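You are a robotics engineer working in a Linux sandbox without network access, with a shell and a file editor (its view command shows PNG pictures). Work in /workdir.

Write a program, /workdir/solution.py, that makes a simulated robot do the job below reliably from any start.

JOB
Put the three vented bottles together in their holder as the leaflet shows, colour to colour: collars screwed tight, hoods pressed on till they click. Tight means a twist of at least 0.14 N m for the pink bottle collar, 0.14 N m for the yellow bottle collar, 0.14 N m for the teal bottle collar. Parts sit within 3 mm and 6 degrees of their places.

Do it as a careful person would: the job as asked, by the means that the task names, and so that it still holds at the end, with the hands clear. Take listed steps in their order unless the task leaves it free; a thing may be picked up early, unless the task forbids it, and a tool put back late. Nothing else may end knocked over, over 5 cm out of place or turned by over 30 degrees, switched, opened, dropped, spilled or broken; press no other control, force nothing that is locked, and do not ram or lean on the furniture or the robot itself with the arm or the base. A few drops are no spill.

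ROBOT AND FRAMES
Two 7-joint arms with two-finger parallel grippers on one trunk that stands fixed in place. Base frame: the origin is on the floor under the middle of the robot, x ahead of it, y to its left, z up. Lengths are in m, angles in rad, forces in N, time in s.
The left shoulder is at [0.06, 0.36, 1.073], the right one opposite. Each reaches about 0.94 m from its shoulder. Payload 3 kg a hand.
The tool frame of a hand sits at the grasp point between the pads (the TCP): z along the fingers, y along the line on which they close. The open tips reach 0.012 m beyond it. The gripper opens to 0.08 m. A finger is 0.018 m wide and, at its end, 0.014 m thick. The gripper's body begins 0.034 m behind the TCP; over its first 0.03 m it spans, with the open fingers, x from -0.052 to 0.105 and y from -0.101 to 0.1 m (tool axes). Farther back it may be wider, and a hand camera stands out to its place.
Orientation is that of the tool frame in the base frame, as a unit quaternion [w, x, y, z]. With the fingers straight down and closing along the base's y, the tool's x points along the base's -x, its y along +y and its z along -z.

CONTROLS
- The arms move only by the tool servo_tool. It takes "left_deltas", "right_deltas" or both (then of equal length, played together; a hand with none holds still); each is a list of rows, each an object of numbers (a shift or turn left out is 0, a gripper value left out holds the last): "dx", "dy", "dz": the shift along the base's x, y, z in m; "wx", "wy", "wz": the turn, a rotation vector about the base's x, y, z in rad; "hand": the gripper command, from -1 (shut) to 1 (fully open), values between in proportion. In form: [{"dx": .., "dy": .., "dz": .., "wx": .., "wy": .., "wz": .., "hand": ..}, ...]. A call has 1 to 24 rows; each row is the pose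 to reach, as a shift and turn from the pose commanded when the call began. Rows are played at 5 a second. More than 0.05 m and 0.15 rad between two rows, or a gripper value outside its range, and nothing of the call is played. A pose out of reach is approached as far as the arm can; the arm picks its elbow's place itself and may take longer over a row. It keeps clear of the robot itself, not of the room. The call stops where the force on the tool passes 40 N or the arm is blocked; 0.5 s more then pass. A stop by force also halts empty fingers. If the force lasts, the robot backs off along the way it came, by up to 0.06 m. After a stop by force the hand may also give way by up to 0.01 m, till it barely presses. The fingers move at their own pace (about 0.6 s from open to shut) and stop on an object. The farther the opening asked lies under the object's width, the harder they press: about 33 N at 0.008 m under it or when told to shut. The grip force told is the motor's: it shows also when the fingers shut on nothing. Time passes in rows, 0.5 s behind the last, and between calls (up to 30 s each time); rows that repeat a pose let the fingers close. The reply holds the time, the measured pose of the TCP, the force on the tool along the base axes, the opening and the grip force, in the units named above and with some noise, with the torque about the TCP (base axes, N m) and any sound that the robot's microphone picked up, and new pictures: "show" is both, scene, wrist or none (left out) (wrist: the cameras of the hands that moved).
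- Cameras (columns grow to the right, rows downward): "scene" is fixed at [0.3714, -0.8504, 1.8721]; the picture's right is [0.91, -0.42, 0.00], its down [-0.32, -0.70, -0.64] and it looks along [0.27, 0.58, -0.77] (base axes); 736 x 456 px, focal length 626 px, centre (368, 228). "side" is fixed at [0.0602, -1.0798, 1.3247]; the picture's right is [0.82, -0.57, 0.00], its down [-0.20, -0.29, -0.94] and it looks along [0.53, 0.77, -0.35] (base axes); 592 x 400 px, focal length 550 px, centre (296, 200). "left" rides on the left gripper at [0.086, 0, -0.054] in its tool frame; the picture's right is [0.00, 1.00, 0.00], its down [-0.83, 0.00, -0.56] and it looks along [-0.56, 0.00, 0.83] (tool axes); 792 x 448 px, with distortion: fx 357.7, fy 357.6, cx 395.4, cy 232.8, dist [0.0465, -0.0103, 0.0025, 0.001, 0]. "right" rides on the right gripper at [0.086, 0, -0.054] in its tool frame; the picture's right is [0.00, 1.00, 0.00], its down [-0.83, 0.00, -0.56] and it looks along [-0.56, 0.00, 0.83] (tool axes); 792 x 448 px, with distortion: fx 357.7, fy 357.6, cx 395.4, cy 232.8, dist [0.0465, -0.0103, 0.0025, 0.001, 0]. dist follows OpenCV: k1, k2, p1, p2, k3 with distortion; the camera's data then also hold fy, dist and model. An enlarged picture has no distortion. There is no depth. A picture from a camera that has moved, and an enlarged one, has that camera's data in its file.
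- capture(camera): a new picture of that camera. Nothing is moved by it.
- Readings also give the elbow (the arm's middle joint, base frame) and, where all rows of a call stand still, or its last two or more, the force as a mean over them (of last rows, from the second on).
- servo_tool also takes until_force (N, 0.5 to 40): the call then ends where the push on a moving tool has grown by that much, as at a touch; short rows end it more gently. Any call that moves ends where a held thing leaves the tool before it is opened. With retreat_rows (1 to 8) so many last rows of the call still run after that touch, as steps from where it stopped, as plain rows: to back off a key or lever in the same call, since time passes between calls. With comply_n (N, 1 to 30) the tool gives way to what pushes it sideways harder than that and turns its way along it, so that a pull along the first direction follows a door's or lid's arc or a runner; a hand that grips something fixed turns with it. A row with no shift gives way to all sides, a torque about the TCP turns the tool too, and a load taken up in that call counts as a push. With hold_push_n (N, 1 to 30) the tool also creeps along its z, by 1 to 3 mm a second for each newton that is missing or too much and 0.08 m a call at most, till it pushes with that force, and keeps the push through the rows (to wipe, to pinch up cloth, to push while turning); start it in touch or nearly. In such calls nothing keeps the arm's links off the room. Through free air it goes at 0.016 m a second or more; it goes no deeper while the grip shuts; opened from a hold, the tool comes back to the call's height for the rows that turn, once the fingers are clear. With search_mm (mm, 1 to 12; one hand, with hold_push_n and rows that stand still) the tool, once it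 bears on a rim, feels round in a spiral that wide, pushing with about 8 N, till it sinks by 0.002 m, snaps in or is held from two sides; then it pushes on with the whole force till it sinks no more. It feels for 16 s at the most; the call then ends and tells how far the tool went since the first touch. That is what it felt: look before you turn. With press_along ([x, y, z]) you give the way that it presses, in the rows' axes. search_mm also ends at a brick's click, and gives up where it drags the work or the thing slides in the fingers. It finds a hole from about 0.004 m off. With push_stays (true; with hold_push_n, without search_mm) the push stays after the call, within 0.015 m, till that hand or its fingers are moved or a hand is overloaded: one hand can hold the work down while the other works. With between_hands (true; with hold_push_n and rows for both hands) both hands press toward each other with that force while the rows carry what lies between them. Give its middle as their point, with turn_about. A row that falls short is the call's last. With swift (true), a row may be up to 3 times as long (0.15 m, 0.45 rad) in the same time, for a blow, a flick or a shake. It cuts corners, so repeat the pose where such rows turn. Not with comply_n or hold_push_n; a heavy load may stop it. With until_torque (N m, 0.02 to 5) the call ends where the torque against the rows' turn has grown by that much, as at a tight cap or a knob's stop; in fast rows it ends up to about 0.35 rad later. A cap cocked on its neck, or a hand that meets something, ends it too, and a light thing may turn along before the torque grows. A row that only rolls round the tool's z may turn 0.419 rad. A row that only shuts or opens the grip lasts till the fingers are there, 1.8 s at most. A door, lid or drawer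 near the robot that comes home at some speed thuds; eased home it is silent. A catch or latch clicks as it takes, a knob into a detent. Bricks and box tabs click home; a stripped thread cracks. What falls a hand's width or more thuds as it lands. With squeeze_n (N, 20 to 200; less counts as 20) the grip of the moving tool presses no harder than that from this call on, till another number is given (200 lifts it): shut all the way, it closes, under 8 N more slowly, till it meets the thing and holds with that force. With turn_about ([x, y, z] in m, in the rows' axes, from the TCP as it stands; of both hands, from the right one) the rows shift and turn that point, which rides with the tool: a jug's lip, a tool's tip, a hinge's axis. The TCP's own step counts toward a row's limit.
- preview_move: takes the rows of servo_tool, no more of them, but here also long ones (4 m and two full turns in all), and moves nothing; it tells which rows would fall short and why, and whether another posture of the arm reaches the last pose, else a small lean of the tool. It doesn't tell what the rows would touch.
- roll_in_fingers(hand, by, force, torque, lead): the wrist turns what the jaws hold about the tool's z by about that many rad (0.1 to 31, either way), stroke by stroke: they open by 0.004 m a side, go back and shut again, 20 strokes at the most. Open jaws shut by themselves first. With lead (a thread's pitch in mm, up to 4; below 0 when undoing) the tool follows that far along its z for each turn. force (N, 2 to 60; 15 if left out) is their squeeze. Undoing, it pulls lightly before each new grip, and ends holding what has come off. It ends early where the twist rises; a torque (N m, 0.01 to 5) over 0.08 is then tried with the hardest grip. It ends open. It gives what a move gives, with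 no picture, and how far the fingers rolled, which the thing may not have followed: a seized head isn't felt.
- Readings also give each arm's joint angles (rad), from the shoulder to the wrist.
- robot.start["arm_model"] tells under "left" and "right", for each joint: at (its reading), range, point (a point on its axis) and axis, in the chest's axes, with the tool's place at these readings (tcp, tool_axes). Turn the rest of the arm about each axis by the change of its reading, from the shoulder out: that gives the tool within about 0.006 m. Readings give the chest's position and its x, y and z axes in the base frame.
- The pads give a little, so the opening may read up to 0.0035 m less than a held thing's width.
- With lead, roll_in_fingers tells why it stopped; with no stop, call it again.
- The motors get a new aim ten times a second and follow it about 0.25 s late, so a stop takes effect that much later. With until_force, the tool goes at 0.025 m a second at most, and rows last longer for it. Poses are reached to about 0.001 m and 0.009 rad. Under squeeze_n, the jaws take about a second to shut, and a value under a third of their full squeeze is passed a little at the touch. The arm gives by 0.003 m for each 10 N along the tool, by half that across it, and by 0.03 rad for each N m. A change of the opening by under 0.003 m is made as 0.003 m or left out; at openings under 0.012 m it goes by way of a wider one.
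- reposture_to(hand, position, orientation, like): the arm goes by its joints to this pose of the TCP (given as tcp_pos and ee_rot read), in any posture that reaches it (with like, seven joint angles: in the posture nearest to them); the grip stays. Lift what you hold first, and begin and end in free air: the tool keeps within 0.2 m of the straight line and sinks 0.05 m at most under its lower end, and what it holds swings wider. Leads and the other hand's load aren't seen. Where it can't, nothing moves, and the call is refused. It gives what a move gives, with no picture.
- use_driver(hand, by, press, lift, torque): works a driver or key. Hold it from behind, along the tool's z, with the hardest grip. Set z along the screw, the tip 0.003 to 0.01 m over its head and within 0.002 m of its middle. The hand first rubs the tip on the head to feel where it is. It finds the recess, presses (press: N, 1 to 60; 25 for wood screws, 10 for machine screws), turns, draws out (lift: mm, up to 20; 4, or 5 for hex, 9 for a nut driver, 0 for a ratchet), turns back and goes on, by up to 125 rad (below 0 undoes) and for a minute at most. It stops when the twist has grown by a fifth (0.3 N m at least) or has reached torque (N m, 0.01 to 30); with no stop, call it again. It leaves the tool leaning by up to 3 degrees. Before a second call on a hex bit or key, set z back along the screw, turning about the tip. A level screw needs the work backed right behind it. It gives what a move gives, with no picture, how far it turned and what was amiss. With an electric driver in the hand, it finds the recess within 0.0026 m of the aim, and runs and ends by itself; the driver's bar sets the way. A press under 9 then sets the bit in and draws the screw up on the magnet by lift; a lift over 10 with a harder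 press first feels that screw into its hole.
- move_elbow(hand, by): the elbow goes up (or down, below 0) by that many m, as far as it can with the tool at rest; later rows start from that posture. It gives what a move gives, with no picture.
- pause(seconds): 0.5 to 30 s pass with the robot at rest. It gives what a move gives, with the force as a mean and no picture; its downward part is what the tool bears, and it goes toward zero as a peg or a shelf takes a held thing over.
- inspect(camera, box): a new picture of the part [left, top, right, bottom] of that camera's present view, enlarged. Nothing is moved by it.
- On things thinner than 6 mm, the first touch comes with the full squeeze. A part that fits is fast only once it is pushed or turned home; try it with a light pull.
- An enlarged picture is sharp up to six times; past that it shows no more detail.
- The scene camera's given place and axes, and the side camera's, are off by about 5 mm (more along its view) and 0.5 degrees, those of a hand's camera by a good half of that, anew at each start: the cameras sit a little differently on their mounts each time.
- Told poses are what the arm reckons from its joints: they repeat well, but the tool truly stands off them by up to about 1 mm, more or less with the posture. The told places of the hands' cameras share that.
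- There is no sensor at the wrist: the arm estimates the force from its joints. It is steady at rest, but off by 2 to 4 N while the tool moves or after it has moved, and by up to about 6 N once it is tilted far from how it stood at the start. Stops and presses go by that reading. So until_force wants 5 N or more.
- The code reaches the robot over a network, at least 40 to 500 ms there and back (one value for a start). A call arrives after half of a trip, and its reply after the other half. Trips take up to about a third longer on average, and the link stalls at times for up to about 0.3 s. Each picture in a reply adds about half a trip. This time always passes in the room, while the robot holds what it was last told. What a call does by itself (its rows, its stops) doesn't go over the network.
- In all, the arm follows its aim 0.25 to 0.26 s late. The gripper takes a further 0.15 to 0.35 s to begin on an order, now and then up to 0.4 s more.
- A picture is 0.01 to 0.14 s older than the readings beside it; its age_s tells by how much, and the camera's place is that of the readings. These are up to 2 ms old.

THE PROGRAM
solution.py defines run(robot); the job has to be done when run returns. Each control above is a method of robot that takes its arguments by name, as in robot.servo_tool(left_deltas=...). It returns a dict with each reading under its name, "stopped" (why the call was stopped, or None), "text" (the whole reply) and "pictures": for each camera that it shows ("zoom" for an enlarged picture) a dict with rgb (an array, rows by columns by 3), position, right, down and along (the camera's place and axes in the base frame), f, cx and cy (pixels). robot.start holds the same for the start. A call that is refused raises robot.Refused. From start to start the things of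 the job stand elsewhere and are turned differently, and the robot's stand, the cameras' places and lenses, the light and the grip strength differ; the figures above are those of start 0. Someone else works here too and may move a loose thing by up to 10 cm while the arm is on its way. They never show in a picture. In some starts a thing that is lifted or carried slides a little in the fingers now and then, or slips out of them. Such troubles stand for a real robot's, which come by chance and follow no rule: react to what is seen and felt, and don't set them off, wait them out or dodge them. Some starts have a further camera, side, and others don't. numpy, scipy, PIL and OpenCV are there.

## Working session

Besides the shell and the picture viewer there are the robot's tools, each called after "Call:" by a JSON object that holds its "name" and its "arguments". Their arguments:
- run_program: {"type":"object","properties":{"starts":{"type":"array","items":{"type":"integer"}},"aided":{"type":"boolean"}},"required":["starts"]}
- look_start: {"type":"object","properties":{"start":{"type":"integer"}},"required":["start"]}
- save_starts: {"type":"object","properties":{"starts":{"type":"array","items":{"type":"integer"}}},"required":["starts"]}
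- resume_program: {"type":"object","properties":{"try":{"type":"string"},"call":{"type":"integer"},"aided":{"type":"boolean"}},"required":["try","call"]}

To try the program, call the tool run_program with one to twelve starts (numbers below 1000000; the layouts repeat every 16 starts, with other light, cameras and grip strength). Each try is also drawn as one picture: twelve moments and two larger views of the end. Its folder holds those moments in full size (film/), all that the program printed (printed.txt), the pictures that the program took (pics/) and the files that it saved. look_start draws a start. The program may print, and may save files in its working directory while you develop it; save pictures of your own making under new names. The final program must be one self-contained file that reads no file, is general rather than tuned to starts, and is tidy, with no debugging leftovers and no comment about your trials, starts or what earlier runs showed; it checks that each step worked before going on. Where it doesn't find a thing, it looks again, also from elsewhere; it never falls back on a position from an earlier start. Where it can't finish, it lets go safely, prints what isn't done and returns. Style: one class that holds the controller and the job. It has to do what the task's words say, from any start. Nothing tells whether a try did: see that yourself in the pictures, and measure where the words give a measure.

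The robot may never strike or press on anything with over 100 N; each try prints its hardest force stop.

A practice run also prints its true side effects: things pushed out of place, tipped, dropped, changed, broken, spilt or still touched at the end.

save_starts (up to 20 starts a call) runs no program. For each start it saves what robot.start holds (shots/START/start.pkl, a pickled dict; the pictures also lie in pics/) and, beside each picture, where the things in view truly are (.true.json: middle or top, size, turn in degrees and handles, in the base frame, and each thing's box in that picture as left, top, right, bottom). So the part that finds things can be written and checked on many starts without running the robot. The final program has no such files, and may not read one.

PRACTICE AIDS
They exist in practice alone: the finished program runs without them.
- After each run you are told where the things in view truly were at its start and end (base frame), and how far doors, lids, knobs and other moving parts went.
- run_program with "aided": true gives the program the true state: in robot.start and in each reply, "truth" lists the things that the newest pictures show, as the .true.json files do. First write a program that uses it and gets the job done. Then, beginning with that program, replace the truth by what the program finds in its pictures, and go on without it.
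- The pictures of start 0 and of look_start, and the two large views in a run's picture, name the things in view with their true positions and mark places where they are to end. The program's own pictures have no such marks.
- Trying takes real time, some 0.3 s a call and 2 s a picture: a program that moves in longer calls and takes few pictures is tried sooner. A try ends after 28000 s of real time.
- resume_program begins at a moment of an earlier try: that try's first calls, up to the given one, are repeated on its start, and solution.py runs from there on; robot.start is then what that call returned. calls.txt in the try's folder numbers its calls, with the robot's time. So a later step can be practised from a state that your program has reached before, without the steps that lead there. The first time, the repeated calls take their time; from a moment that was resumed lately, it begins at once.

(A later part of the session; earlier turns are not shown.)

```bash
cd /workdir/dev; cat survey.py
```

```text
    # ------------------------------------------------------------ finding things

    def view_of(self, hand, target, distance, yaw=0.0, tilt=-0.1, lowest=TRAVEL):
        """Take a picture of a point from about that distance, or as near as the arm can come."""
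        axes = self.attitude(yaw, tilt)
        point = target - axes @ (CAMERA_AT + distance * CAMERA_AIM)
        point[0], point[2] = max(point[0], 0.33), max(point[2], TABLE + lowest)
        while self.slack(hand, point, axes) < 0.02:
            point[:2] += 0.01 * (self.shoulder[hand] - point)[:2]
        self.take_turn(hand)
        self.travel(hand, point, yaw, tilt, None if self.load else 0.08)
        return self.look(hand)

    def on_holder(self, back, left, height, holder=None):
        """A point given in the holder's own axes."""
        x, y, yaw = self.holder if holder is None else holder
        c, s = np.cos(yaw), np.sin(yaw)
        return np.array([x + c * back - s * left, y + s * back + c * left, TABLE + height])

    def dot(self, colour, holder=None):
        return self.on_holder(-DOT_FRONT, self.slots[colour], HOLDER_TOP, holder)

    def seat(self, kind, well):
        return self.on_holder(WELL_BACK, self.slots[well], PARTS[kind].seat)

    def place_holder(self, holder):
        """Note where the holder is; what stands in it goes along."""
        for part in self.parts:
            if part.well:
                slot = WELL_BACK, self.slots[part.well], 0.0
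                part.at = part.at + self.on_holder(*slot, holder) - self.on_holder(*slot)
        self.holder = holder

    def spot_holder(self, view):
        """Find the holder by its row of three dots; says whether it is in this view."""
        dots = [self.sightings(view, [self.thing("dot", colour, (TABLE + HOLDER_TOP) * UP)]) for colour in COLOURS]
        for row in sorted(product(*dots), key=lambda row: -sum(dot.support for dot in row)):
            right, middle, left = sorted(row, key=lambda dot: dot.at[1])
            line = left.at - right.at
            if (min(dot.support for dot in row) > 0.8 and abs(np.linalg.norm(line) - 2 * WELL_PITCH) < 0.012
                    and np.linalg.norm((left.at + right.at) / 2 - middle.at) < 0.006):
                yaw = np.arctan2(-line[0], line[1])
                self.place_holder(np.r_[middle.at[:2] + DOT_FRONT * np.array([np.cos(yaw), np.sin(yaw)]), yaw])
                self.slots = {left.colour: WELL_PITCH, middle.colour: 0.0, right.colour: -WELL_PITCH}
                return True
        return False

    def find_holder(self):
        for x, y in ((0.68, 0.05), (0.8, 0.0), (0.55, 0.0), (0.68, -0.2), (0.68, 0.25)):
            for hand in HANDS:
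                if self.spot_holder(self.view_of(hand, np.array([x, y, TABLE]), 0.4)):
                    return
        raise Setback("the holder is not to be seen")

    def dots_in(self, view, reach=12):
        """The holder's dots that show whole in a view, near where they are expected."""
        fits = [self.fit([view], self.thing("dot", colour, self.dot(colour)), self.freedom(0.01), reach)
                for colour in COLOURS]
        return [dot for dot in fits if dot.seen > 0.9 and dot.support > 0.7]

    def track_holder(self, view):
        """Bring the holder's place up to date from a view; says whether that worked."""
        dots = self.dots_in(view)
        if not dots or len(dots) == 1 and np.linalg.norm(dots[0].at - self.dot(dots[0].colour)) > 0.006:
            return self.spot_holder(view)

        def misses(holder):
            return np.concatenate([(self.dot(dot.colour, holder) - dot.at)[:2] for dot in dots]
                                  + [0.02 * (holder - self.holder)[2:]])

        self.place_holder(least_squares(misses, self.holder).x)
        return True

    def calibrate(self, hand):
        """Find how a hand's camera sits on its mount, from the dots seen in several poses."""
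        target, marks = self.on_holder(-DOT_FRONT, 0, HOLDER_TOP), []
        across = 0.7 * self.bearing(hand, target)
        for distance, yaw, tilt in ((0.3, 0, 0), (0.17, 0, 0), (0.2, across - 1.1, 0), (0.2, across + 1.1, 0),
                                    (0.2, 0, -0.45), (0.23, 0, 0.35)):
            view = self.view_of(hand, target, distance, yaw, tilt, lowest=0.13)
            marks += [(view, dot.colour, self.project(view, dot.at)) for dot in self.dots_in(view, 16)]

        def misses(state):
            pixels = []
            for view, colour, pixel in marks:
                self.mount(view, state[:6])
                pixels += list(self.project(view, self.dot(colour, state[6:9]) + state[9] * UP) - pixel)
            return np.r_[pixels, 200 * state[:3], 150 * state[3:6], 1200 * state[9]]

        result = least_squares(misses, np.r_[np.zeros(6), self.holder, 0.0], x_scale=0.003, loss="soft_l1")
        if len(marks) < 11 or np.percentile(np.abs(result.fun), 85) > 1.2:
            return False
        self.mounts[hand], self.holder = result.x[:6], result.x[6:9]
        return True

    def ground(self, point):
        """Height of the tray floor or table top at a place."""
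        return TABLE + TRAY_FLOOR * any(self.is_over(point, tray, tray.size) for tray in self.trays)

    def standing(self, kind, colour):
        """A part upright at the height of its place on the trays."""
        return self.thing(kind, colour, (TABLE + (RACK_TOP if kind == "vent" else TRAY_FLOOR)) * UP)

    def body(self, part):
        """Points all over a part."""
        pieces = PROFILES[part.kind] + (PROFILES["tube"] if part.kind == "vent" else [])
        return part.at + self.lathe(sum(pieces, [])) @ part.axes.T

    @staticmethod
    def lean(part):
        return np.arctan2(np.hypot(*part.axes[:2, 2]), part.axes[2, 2])

    @staticmethod
    def footing(place):
        """A frame on the table top, from x, y and yaw."""
        return Record(at=np.r_[place[:2], TABLE], axes=Rotation.from_rotvec(place[2] * UP).as_matrix())

    @staticmethod
    def is_over(point, frame, size):
        return (np.abs((point - frame.at) @ frame.axes)[:2] < np.divide(size, 2)).all()

    def in_workspace(self, point):
        """Whether a part can be at this place; the leaflet's drawings don't count."""
        back, left, _ = (point - self.layout.at) @ self.layout.axes
        return back < LEAFLET_BACK or abs(left) > LEAFLET_WIDTH / 2 + 0.6 * back

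    def standing_parts(self, view):
        """All the parts that a view shows upright on the table or in the rack."""
        groups = [[self.standing(kind, colour) for kind in ("bottle", "collar", "hood")] for colour in COLOURS]
        groups += [[self.standing("vent", None)], [self.standing("teat", None)]]
        found, kept = [part for models in groups for part in self.sightings(view, models)
                       if not self.is_over(part.at, self.footing(self.holder), HOLDER_SIZE)], []
        for part in sorted(found, key=lambda part: -part.support):
            part.pixel = self.project(view, part.at + (0.058 if part.kind == "bottle" else 0.01) * UP)
            if all(np.linalg.norm(part.pixel - other.pixel) > 12 for other in kept):
                kept.append(part)
        return kept

    def find_parts(self):
        """Look over both trays, from more places while something is missing."""
        views, sightings = [], []
        tour = [("left", 0.29, 0.38, 0.0), ("left", 0.2, 0.38, 0.3), ("right", -0.3, 0.38, 0.0),
                ("right", -0.33, 0.33, 0.4), ("right", -0.26, 0.28, -0.3), ("left", 0.3, 0.3, -0.5),
                ("left", 0.0, 0.42, 0.0), ("left", 0.42, 0.42, 0.0), ("right", -0.45, 0.42, 0.0),
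                ("right", -0.25, 0.26, 1.2), ("right", -0.25, 0.26, -1.0)]
        for hand, left, distance, yaw in tour:
            views.append(self.view_of(hand, self.on_holder(-0.03, left, 0.02), distance, yaw))
            sightings += self.standing_parts(views[-1])
            self.parts = []
            for part in sorted(sightings, key=lambda part: -sum(
                    other.support * other.seen for other in sightings
                    if other.kind == part.kind and np.linalg.norm(other.at - part.at) < 0.015) - part.support):
                twins = [other for other in self.parts if (other.kind, other.colour) == (part.kind, part.colour)]
                if (len(twins) < (1 if part.colour else 3)
                        and all(np.linalg.norm(other.at - part.at) > 0.03 for other in self.parts)):
                    self.parts.append(part)
            if len(views) >= 4 and len(self.parts) == 3 * len(STEPS):
                break
        self.find_trays(views)
        for (kinds, _), tray in zip(TRAYS, self.trays):
            for kind, (index, colour) in product(kinds, enumerate(COLOURS)):
                colour = None if kind in ("vent", "teat") else colour
                if sum((part.kind, part.colour) == (kind, colour) for part in self.parts) <= (0 if colour else index):
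                    self.parts.append(self.thing(kind, colour, tray.at))
                    self.parts[-1].astray = True

    def find_trays(self, views):
        """Fit the trays round their parts; the rack runs through its vent tubes, its y toward the open tray."""
        trays = []
        for kinds, size in TRAYS:
            places = [part.at for part in self.parts if part.kind in kinds]
            if not places:
                raise Setback("a tray's parts are not to be seen")
            tray = self.thing("tray", None, np.r_[np.mean(places, axis=0)[:2], TABLE],
                              Rotation.from_rotvec(self.holder[2] * UP).as_matrix())
            tray.size = size
            for reach in (30, 8):
                tray = self.fit(views, tray, self.freedom(0.02, spin=0.1), reach)
            trays.append(tray)
        self.trays = trays
        across = trays[0].axes[:, 1]
        sides = [(part.at - trays[0].at) @ across for part in self.parts if part.kind == "vent"]
        if not sides:
            raise Setback("the vent tubes are not to be seen")
        side = np.median(sides)
        self.rack = Record(at=trays[0].at + side * across, axes=trays[0].axes * (-np.sign(side), -np.sign(side), 1))

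    def track_trays(self, view):
        """Bring the places of the trays up to date from a wide view; the rack goes along with its tray."""
        for tray in self.trays:
            found = self.fit([view], tray, self.freedom(0.005, spin=0.02), 24)
            if found.seen > 0.3 and found.support > 0.8:
                if tray is self.trays[0]:
                    turn = found.axes @ tray.axes.T
                    self.rack = Record(at=found.at + turn @ (self.rack.at - tray.at), axes=turn @ self.rack.axes)
                tray.at, tray.axes = found.at, found.axes

    def survey(self):
        self.find_holder()
        for hand in HANDS:
            for _ in range(3):
                if self.calibrate(hand):
                    break
                self.find_holder()
            else:
                raise Setback(f"the {hand} camera can't be calibrated")
        self.layout = self.footing(self.holder)
        self.find_parts()

    def spot(self, view, part, reach=12):
        """Refine a loose part's place from a close view; says whether it is there."""
        if part.bare:
            found = self.fit([view], part, self.freedom(0.005, 0.0005, 0.01, 0.1), reach)
        else:
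            found = self.settle([view], part, reach)
        if found.support < 0.5 or found.support * found.seen < 0.22:
            return False
        part.at, part.axes = found.at, found.axes
        return True

    def settle(self, views, part, reach):
        """Fit an upright part, at the height of the floor that it turns out to stand on."""
        found = self.fit(views, part, self.freedom(0.008), reach)
        if found.at[2] < TABLE + 0.01 and found.at[2] != self.ground(found.at):
            found.at[2] = self.ground(found.at)
            found = self.fit(views, found, self.freedom(0.005), 8)
        return found

    def strangers(self, view, part):
        """The patches of a part's colour that no thing of known place explains."""
        known = [self.thing("dot", colour, self.dot(colour)) for colour in COLOURS]
        known += [other for other in self.parts if not other.astray]
        return self.blobs(view, self.tint_of(part), known)

    def candidates(self, view, part):
        """The pixels at which a view may show a part that is astray, likeliest first, and how it would stand there."""
        rated = []
        for middle, area in self.strangers(view, part):
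            upright = self.standing(part.kind, part.colour)
            share = area / max(self.lay_on(view, upright, middle), 1)
            if 0.12 < share < 5 and np.linalg.norm(upright.at - view.origin) < 0.6 and self.in_workspace(upright.at):
                fallen = self.fit_any_way([view], part, self.cast(view, middle[None], TABLE + 0.03)[0])
                rating = max(self.likeness([view], self.settle([view], upright, 12)), fallen.likeness)
                if rating > 0.45:
                    rated.append((rating, middle, upright))
        return [option[1:] for option in sorted(rated, key=lambda option: -option[0])]

    def view_under_rack(self, point, swing):
        """Look under the rack's plate from the open side of its tray."""
        x, y, _ = -self.rack.axes[:, 1]
        return self.view_of(self.nearer(self.rack.at), point, 0.33, np.arctan2(y, x) + swing, 0.5)

    def nearer(self, point):
        return min(HANDS, key=lambda hand: np.linalg.norm(self.shoulder[hand] - point))

    def identify(self, view, pixel, upright):
        """Look at a patch from other sides till a pose of the part explains two views."""
        aim, yaw = self.cast(view, pixel[None], TABLE + 0.03)[0], self.angles(view.hand)[0]
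        ray = np.concatenate([self.cast(view, pixel[None], TABLE + height) for height in np.arange(0.008, 0.14, 0.002)])
        for swing in (1.0, -1.0) if yaw < 0.3 else (-1.0, -2.0):
            if self.ways_out(upright):
                second = self.view_under_rack(aim, 0.3 * swing)
            else:
                second = self.view_of(self.nearer(aim), aim, 0.24, np.clip(yaw, -0.5, 0.8) + swing, 0.1)
            views, pixels = [view, second], [middle for middle, _ in self.strangers(second, upright)]
            if not pixels:
                continue
            gaps = np.linalg.norm(self.project(second, ray)[:, None] - pixels, axis=2).min(axis=1)
            fallen, found = self.fit_any_way(views, upright, ray[gaps.argmin()]), self.settle(views, upright, 14)
            if found.support < 0.6 or self.likeness(views, found) < fallen.likeness - 0.12:
                found = fallen
            self.note("guess", found=found, goal=upright.at, at=found.at, like=self.likeness(views, found))
            if found.support > 0.6 and self.likeness(views, found) > 0.6 and self.in_workspace(found.at):
                return found
        return None

    def search_views(self, point):
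        """Views round a place, under the rack and then all over the table."""
        point = np.r_[point[:2], TABLE + 0.02]
        yield self.view_of(self.nearer(point), point, 0.3)
        if np.linalg.norm(point - self.rack.at) < 0.25:
            yield self.view_under_rack(self.rack.at + 0.015 * UP, 0.0)
        for yaw in (0.9, -0.9):
            yield self.view_of(self.nearer(point), point, 0.28, yaw)
        for (back, yaw), left in product(((-0.06, 0.0), (0.08, 0.6), (-0.1, -0.6)), (0.3, 0.0, -0.3)):
            target = self.layout.at + self.layout.axes @ (back, left * np.copysign(1, point[1]), 0.02)
            yield self.view_of(self.nearer(target), target, 0.4, yaw)

    def recheck(self, view):
        """After a fall: follow the loose parts that a view shows, and doubt those that are gone."""
        for part in self.parts:
            if part.astray or part.well and (part.kind not in LAID_ON or part is not self.stack(part.well)[-1]):
                continue
            if self.fit([view], part, self.freedom(1e-4), 4).seen > 0.9:
                found = Record(**vars(part))
                if not self.spot(view, found, 16) or found.at[2] > TABLE + 0.07 and np.linalg.norm(found.at - part.at) > 0.004:
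                    part.astray, part.well, part.fast = True, None, False
                    self.note("doubt", kind=part.kind, colour=part.colour)
                elif np.linalg.norm(found.at - part.at) > 0.004:
                    part.at, part.axes = found.at, found.axes

    def relocate(self, part):
        """Search for a part, starting from its last known place."""
        for view in self.search_views(part.at):
            self.track_holder(view)
            self.track_trays(view)
            if self.fell:
                self.fell = False
                self.recheck(view)
            for pixel, upright in self.candidates(view, part)[:3]:
                found = self.identify(view, pixel, upright)
                if found:
                    part.at, part.axes, part.bare, part.astray = found.at, found.axes, found.bare, False
                    return True
        return False
```

```bash
cd /workdir/dev; cat plan.py
```

```text
    # ---------------------------------------------------------------- planning

    def stack(self, well):
        return sorted((part for part in self.parts if part.well == well), key=lambda part: STEPS.index(part.kind))

    def obstacles(self, skip=()):
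        """All that stands about, as rounded boxes: x, y, yaw, half sizes, radius, bottom, top."""
        def box(frame, along, across, half_x, half_y, bottom, top):
            x, y, _ = frame.at + frame.axes @ (along, across, 0)
            return x, y, np.arctan2(frame.axes[1, 0], frame.axes[0, 0]), half_x, half_y, 0, TABLE + bottom, TABLE + top

        holder = self.footing(self.holder)
        boxes = [box(holder, 0, 0, 2, 2, -1, 0), box(holder, 0, 0, *np.divide(HOLDER_SIZE, 2), -1, HOLDER_TOP)]
        boxes += [box(self.layout, LEAFLET_BACK + 0.12 + 0.03 * step, 0, 0.15, LEAFLET_WIDTH / 2, -1, 0.05 * step)
                  for step in range(1, 7)]
        for tray in self.trays:
            x, y = np.divide(tray.size, 2)
            boxes.append(box(tray, 0, 0, x, y, -1, TRAY_FLOOR - 0.001))
            for side in (-1, 1):
                boxes += [box(tray, side * (x - 0.003), 0, 0.003, y, -1, TRAY_RIM),
                          box(tray, 0, side * (y - 0.003), x, 0.003, -1, TRAY_RIM)]
        x, y = np.divide(RACK_SIZE, 2)
        boxes.append(box(self.rack, 0, 0, x, y, RACK_TOP - RACK_PLATE, RACK_TOP))
        boxes += [box(self.rack, side * (x - 0.003), 0, 0.003, y, -1, RACK_TOP) for side in (-1, 1)]
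        return np.concatenate([boxes] + [self.bulk(part) for part in self.parts
                                         if not part.astray and not any(part is other for other in skip)])

    def bulk(self, part):
        """The rounded boxes that a part takes up."""
        boxes, aslant = [], np.hypot(*part.axes[:2, 2])
        for radius, bottom, top in PARTS[part.kind].bulk:
            ends = part.at + np.outer((bottom, top), part.axes[:, 2])
            x, y, _ = ends[1] - ends[0]
            boxes.append((*ends.mean(axis=0)[:2], np.arctan2(y, x), np.hypot(x, y) / 2, 0, radius,
                          ends[:, 2].min() - radius * aslant, ends[:, 2].max() + radius * aslant))
        return np.array(boxes)

    @staticmethod
    @cache
    def hand_hull(gap):
        """Points on the fingers, body, camera and wrist, in tool axes."""
        points = [(x, side * (gap / 2 + y * (0.014 + 0.75 * max(-0.007 - z, 0))), z)
                  for side in (-1, 1) for x in (-0.009, 0.009) for y in (0, 0.5, 1)
                  for z in np.linspace(0.012, -0.03, 8)]
        points += [(x, y, -0.034) for x in np.linspace(-0.03, 0.03, 5) for y in np.linspace(-0.1, 0.1, 15)]
        points += [(x, 0, -0.034) for x in np.linspace(-0.025, 0.025, 11)]
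        points += [(x, y, z) for x, z in ((-0.052, -0.043), (0.06, -0.036), (0.075, -0.036), (0.09, -0.036),
                                          (0.105, -0.036)) for y in np.linspace(-0.025, 0.025, 4)]
        points += [(x, y, -0.064) for x in (-0.052, 0.105) for y in (-0.025, 0, 0.025)]
        points += [(0.06 * np.cos(turn), 0.06 * np.sin(turn), z) for z in (-0.12, -0.18, -0.24) for turn in range(6)]
        return np.array(points)

    @staticmethod
    def clearance(points, boxes):
        """Least distance from the points to the boxes; negative inside one."""
        low, high = points.min(axis=0) - 0.05, points.max(axis=0) + 0.05
        reach = (np.hypot(boxes[:, 3], boxes[:, 4]) + boxes[:, 5])[:, None]
        near = ((boxes[:, :2] + reach > low[:2]) & (boxes[:, :2] - reach < high[:2])).all(axis=1)
        x, y, yaw, half_x, half_y, radius, bottom, top = boxes[near].T
        dx, dy, z = points[:, :1] - x, points[:, 1:2] - y, points[:, 2:]
        along = np.abs(dx * np.cos(yaw) + dy * np.sin(yaw)) - half_x
        across = np.abs(dy * np.cos(yaw) - dx * np.sin(yaw)) - half_y
        aside = np.where((along < 0) & (across < 0), np.maximum(along, across),
                         np.hypot(np.maximum(along, 0), np.maximum(across, 0))) - radius
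        return np.maximum(aside, np.maximum(z - top, bottom - z)).min(initial=1.0)

    def slack(self, hand, point, axes):
        """How far the arm is from full stretch in this pose."""
        lever = self.shoulder[hand] - point + WRIST_BACK * axes[:, 2]
        along = lever @ axes[:, 2]
        return ARM_LENGTH - np.hypot(np.linalg.norm(lever - along * axes[:, 2]) - WRIST_ASIDE, along)

    def can_turn(self, hand, point, yaw, tilt):
        """Whether the last joint allows this yaw; a hand that leans sideways turns part of the way by the others."""
        turn = yaw - self.bearing(hand, point)
        return YAW_RANGE[hand][0] - 0.02 < turn + 0.9 * tilt * np.sin(turn) < YAW_RANGE[hand][1] + 0.02

    def grasp_point(self, part, yaw, tilt):
        """The TCP that puts the pads on a part's axis, their corners no lower along it than when upright."""
        axes, axis = self.attitude(yaw, tilt), part.axes[:, 2]
        height = PARTS[part.kind].grip + 0.006 * (abs(axis @ axes[:, 2]) - 1) + 0.009 * abs(axis @ axes[:, 0])
        return part.at + height * axis - 0.006 * axes[:, 2]

    def pose_cost(self, hand, point, axes, gap, boxes):
        """What speaks against a pose and the way to it along the fingers: stretch, tight places, failures."""
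        slack = self.slack(hand, point, axes)
        if slack < 0.005:
            return np.inf
        hull = self.hand_hull(gap) @ axes.T + point
        room = self.clearance(np.concatenate([hull - back * axes[:, 2] for back in (0, 0.02, 0.045, 0.075)]), boxes)
        if room < 0.001:
            return np.inf
        failures = sum(hand == other and np.linalg.norm(point - there) < 0.03 and np.trace(axes.T @ turned) > 2.9
                       for other, there, turned in self.bad_poses)
        return (max(0.03 - slack, 0) / 0.018) ** 2 + (max(0.0065 - room, 0) / 0.003) ** 2 + 3 * failures

    def stance(self, hand, part, slant, boxes):
        """The best yaw and tilt in which a hand takes a part with its fingers aslant to the part's axis."""
        lean, heading = self.lean(part), np.arctan2(part.axes[1, 2], part.axes[0, 2])
        low, high = self.bearing(hand, part.at) + np.array(YAW_RANGE[hand])
        if lean < 0.15:
            choices = [(yaw, slant) for yaw in np.arange(low, high + 0.01, 0.1)]
        else:
            choices = [(self.unwind(hand, part.at, heading), slant - lean),
                       (self.unwind(hand, part.at, heading + np.pi), slant + lean)]
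        best = Record(cost=np.inf)
        for yaw, tilt in sorted(choices, key=lambda choice: abs(choice[0])):
            cost = 0.25 * abs(yaw) + 0.5 * (tilt / 0.26) ** 2
            if cost < best.cost and self.can_turn(hand, part.at, yaw, tilt) and abs(tilt) < 1.1:
                cost += self.pose_cost(hand, self.grasp_point(part, yaw, tilt), self.attitude(yaw, tilt),
                                       PARTS[part.kind].gap, boxes)
                if cost < best.cost:
                    best = Record(cost=cost, yaw=yaw, tilt=tilt)
        return best

    def plan(self, loose):
        """The next carry for these parts of a kind: straight to a well, or first to a place in between."""
        kind = loose[0].kind
        wells, spot = self.open_wells(kind), self.free_spot(kind)
        places = {index: (part, [part]) for index, part in enumerate(loose)}
        places.update({well: (self.thing(kind, None, self.seat(kind, well)), self.stack(well)) for well in wells})
        places["spot"] = (self.thing(kind, None, spot), [])
        awkward = [index for index, part in enumerate(loose)
                   if self.ways_out(part) or self.lean(part) > (1.6 if kind == "vent" else 0.7)]

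        @cache
        def stance(place, hand, slant):
            return self.stance(hand, places[place][0], slant, self.obstacles(places[place][1]))

        def carry(start, end):
            best = Record(cost=NO_WAY)
            for slant, hand in product(TILTS, () if start in awkward else HANDS):
                if 0.5 * (slant / 0.26) ** 2 < best.cost and stance(start, hand, slant).cost < best.cost:
                    pick, put = stance(start, hand, slant), stance(end, hand, slant)
                    if pick.cost + put.cost < best.cost:
                        best = Record(cost=pick.cost + put.cost, hand=hand, pick=pick, put=put,
                                      goal=places[end][0].at, well=None if end == "spot" else end)
            return best

        plans = {}
        for (index, part), well in product(enumerate(loose), wells):
            if part.colour in (None, well):
                plan = carry(index, well)
                if plan.cost > 2.0 and np.linalg.norm(spot - part.at) > 0.01:
                    relay = carry(index, "spot")
                    relay.cost += carry("spot", well).cost + 2.0
                    plan = min(plan, relay, key=lambda option: option.cost)
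                plan.part, plans[index, well] = part, plan
        count = len({well for _, well in plans}) if loose[0].colour else min(len(loose), len(wells))
        matchings = [[plans.get(pair) for pair in zip(order, chosen)]
                     for order in permutations(range(len(loose)), count) for chosen in permutations(wells, count)]
        matching = min((m for m in matchings if all(m)), key=lambda m: sum(plan.cost for plan in m))
        return min(matching, key=lambda option: option.cost)

    def open_wells(self, kind):
        """The wells that wait for a part of this kind."""
        return [well for well in COLOURS
                if [part.fast for part in self.stack(well)] == [True] * STEPS.index(kind)]

    def free_spot(self, kind=None, skip=()):
        """Where a part can wait: a vent in an empty hole of the rack, the others where both hands reach."""
        if kind == "vent":
            holes = [self.rack.at + self.rack.axes @ (step * RACK_PITCH, 0, RACK_TOP) for step in (0, -1, 1)]
            return min(holes, key=lambda hole: sum(np.linalg.norm(part.at - hole) < 0.03 and not part.astray
                                                   for part in self.parts))
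        boxes = self.obstacles(skip)
        spots = [self.layout.at + self.layout.axes @ (back, left, 0)
                 for back in (-0.125, -0.16) for left in np.linspace(-0.08, 0.08, 9)]
        return min(spots, key=lambda spot: abs(spot[1]) - 3 * spot[0]
                   - 100 * min(self.clearance(spot[None] + 0.003 * UP, boxes[boxes[:, 7] > TABLE + 0.004]), 0.05))

    def ways_out(self, part):
        """The shifts that free a part from under the rack's plate: into the tray, or out over its rim."""
        x, y, z = ((self.body(part) - self.rack.at) @ self.rack.axes).T
        edge, across = RACK_SIZE[1] / 2, self.rack.axes[:, 1]
        if z.max() > RACK_TOP + 0.004 or not ((np.abs(x) < RACK_SIZE[0] / 2) & (np.abs(y) < edge + 0.003)).any():
            return []
        return [(edge + 0.007 - y.min()) * across + 0.002 * UP, -(edge + 0.007 + y.max()) * across + 0.012 * UP]

    def grasps(self, part):
        """The ways to pinch a part as it lies, the simplest first; slant is the tilt that would make it upright."""
        axis, body, options = part.axes[:, 2], self.body(part), []
        aslant, along = np.hypot(*axis[:2]), (body - part.at) @ axis
        heading = np.arctan2(*(axis if aslant > 0.1 else self.rack.axes[:, 1])[1::-1])
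        places = [(rank, height, radius, depth, margin)
                  for rank, (height, radius) in enumerate(PARTS[part.kind].pinches)
                  for depth in np.arange(0.004, 0.0115 + 0.4 * radius, 0.003) for margin in (0.012, 0.007)]
        for hand, turn, tilt in product(HANDS, np.radians(range(0, 360, 15)), np.radians(range(-65, 46, 5))):
            yaw, skew = self.unwind(hand, part.at, heading + turn), abs(np.sin(turn)) * aslant
            if not self.can_turn(hand, part.at, yaw, tilt):
                continue
            ahead = self.attitude(yaw, tilt)[:, 2]
            slant = (tilt + np.copysign(self.lean(part), np.cos(turn)) + np.pi) % (2 * np.pi) - np.pi
            rear, overhang = (body @ ahead).min(), (along.min(), along.max())
            for rank, height, radius, depth, margin in places:
                point = part.at + height * axis - depth * ahead
                gap = margin + 2 * radius * np.sqrt(1 - skew ** 2) + 2 * skew * max(abs(height - end) for end in overhang)
                if gap < 0.08 and point @ ahead - rear < 0.031:
                    cost = (0.5 * abs(tilt) + 0.15 * abs(yaw) + 0.3 * rank + (150 * depth) ** 2 + 12 * skew
                            + 300 * (0.012 - margin))
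                    options.append(Record(part=part, hand=hand, point=point, yaw=yaw, tilt=tilt, slant=slant,
                                          height=height, depth=depth, gap=round(gap, 3), cost=cost))
        return sorted(options, key=lambda grasp: grasp.cost)

    def plan_draw(self, part):
        """How to pinch a part under the rack's plate and slide it out, all the way or part of it."""
        boxes, ways, best = self.obstacles([part]), self.ways_out(part), Record(cost=np.inf)
        for grasp in self.grasps(part):
            if grasp.cost > best.cost:
                break
            axes = self.attitude(grasp.yaw, grasp.tilt)
            start = grasp.cost + self.pose_cost(grasp.hand, grasp.point, axes, grasp.gap, boxes)
            for way, share in product(ways, (1.0, 0.6)):
                cost = start + 2 * (1 - share) + 40 * np.linalg.norm(way)
                for step in (share, share / 2):
                    if cost < best.cost:
                        cost += self.pose_cost(grasp.hand, grasp.point + step * way, axes, grasp.gap, boxes) / 2
                if cost < best.cost:
                    best = Record(**{**vars(grasp), "cost": cost, "way": share * way})
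        if best.cost == np.inf:
            raise Setback("no hand reaches it under the rack")
        return best

    def plan_release(self, grasp, spot, boxes, limit):
        """How to let go of a pinched part at a spot: so that it settles upright, or at least lies better."""
        hand, kind, shape, best = grasp.hand, grasp.part.kind, PARTS[grasp.part.kind], None
        for degrees in shape.rights + shape.rests:
            lean, lying = np.copysign(np.radians(degrees), grasp.slant), degrees in shape.rests
            tilt, axis = grasp.slant - lean, np.array([np.sin(lean), 0.0, np.cos(lean)])
            axes, body = self.attitude(0.0, tilt), self.body(self.thing(kind, None, np.zeros(3), self.frame(axis)))
            reach = grasp.height * axis - grasp.depth * axes[:, 2] - (body[:, 0].mean(), 0, body[:, 2].min())
            drop = max(0.005 - (self.hand_hull(grasp.gap) @ axes[2]).min() - reach[2], 0.0)
            if (not -1.5 < tilt < 1.0 or drop > (0.002 if kind == "bottle" else 0.006 if lying else 0.025)
                    or abs(lean) > self.lean(grasp.part) + 0.4):
                continue
            for turn in np.arange(*YAW_RANGE[hand], 0.2):
                yaw, outward = self.bearing(hand, spot) + turn, np.cos(turn) * np.sign(tilt)
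                cost = (2 * abs(lean) + 80 * drop + 0.1 * abs(yaw) + tilt ** 2 * (1.3 - outward)
                        + lying * (8 + np.cos(turn) * np.sign(lean)))
                if cost < limit and (abs(tilt) < 1.05 or outward > 0.6):
                    point = spot + reach[0] * np.array([np.cos(yaw), np.sin(yaw), 0.0]) + (reach[2] + drop) * UP
                    cost += self.pose_cost(hand, point, self.attitude(yaw, tilt), grasp.gap, boxes)
                    if cost < limit:
                        limit, best = cost, Record(cost=cost, point=point, yaw=yaw, tilt=tilt, spot=spot, degrees=degrees)
        return best

    def plan_righting(self, part):
        """How to bring a fallen or hemmed-in part to the free spot; if no hand gets at it, a neighbour goes first."""
        loose = [other for other in self.parts if other is part or not (
            other.well or other.astray or other.kind == "vent" or self.ways_out(other))]
        for mover in sorted(loose, key=lambda other: np.linalg.norm(other.at - part.at)):
            if self.clearance(self.body(part), self.bulk(mover)) > 0.035:
                continue
            boxes, spot, best = self.obstacles([mover]), self.free_spot(skip=[mover]), Record(cost=NO_WAY)
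            for grasp in self.grasps(mover):
                if grasp.cost > best.cost:
                    break
                cost = grasp.cost + self.pose_cost(grasp.hand, grasp.point, self.attitude(grasp.yaw, grasp.tilt),
                                                   grasp.gap, boxes)
                if cost < best.cost:
                    release = self.plan_release(grasp, spot, boxes, best.cost - cost)
                    if release:
                        best = Record(**{**vars(grasp), "cost": cost + release.cost, "release": release})
            if best.cost < NO_WAY:
                return best
        raise Setback("no hand gets at it")

    def plan_strokes(self, collar):
        """Hand, tilt and range of yaw for the longest easy strokes round a collar."""
        boxes, best = self.obstacles(self.stack(collar.well)), Record(cost=np.inf)
        for tilt, hand in product(np.radians([0, 3, 6, 9, 12, 16, 20]), HANDS):
            if 8 * tilt + 1 > best.cost:
                break
            yaws = self.bearing(hand, collar.at) + np.arange(YAW_RANGE[hand][0], YAW_RANGE[hand][1] + 0.01, 0.1)
            costs = np.array([self.pose_cost(hand, self.grasp_point(collar, yaw, tilt), self.attitude(yaw, tilt),
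                                             PARTS["collar"].gap, boxes) for yaw in yaws])
            for low in range(len(yaws)):
                for high in range(low + 6, min(low + 27, len(yaws))):
                    cost = (costs[low:high + 1].max() + 8 * tilt + 3.0 / (yaws[high] - yaws[low])
                            + 0.2 * abs(yaws[high] + yaws[low]))
                    if cost < best.cost:
                        best = Record(cost=cost, hand=hand, tilt=tilt, start=yaws[high], end=yaws[low])
        if best.cost == np.inf:
            raise Setback("no hand can turn it")
        return best
```

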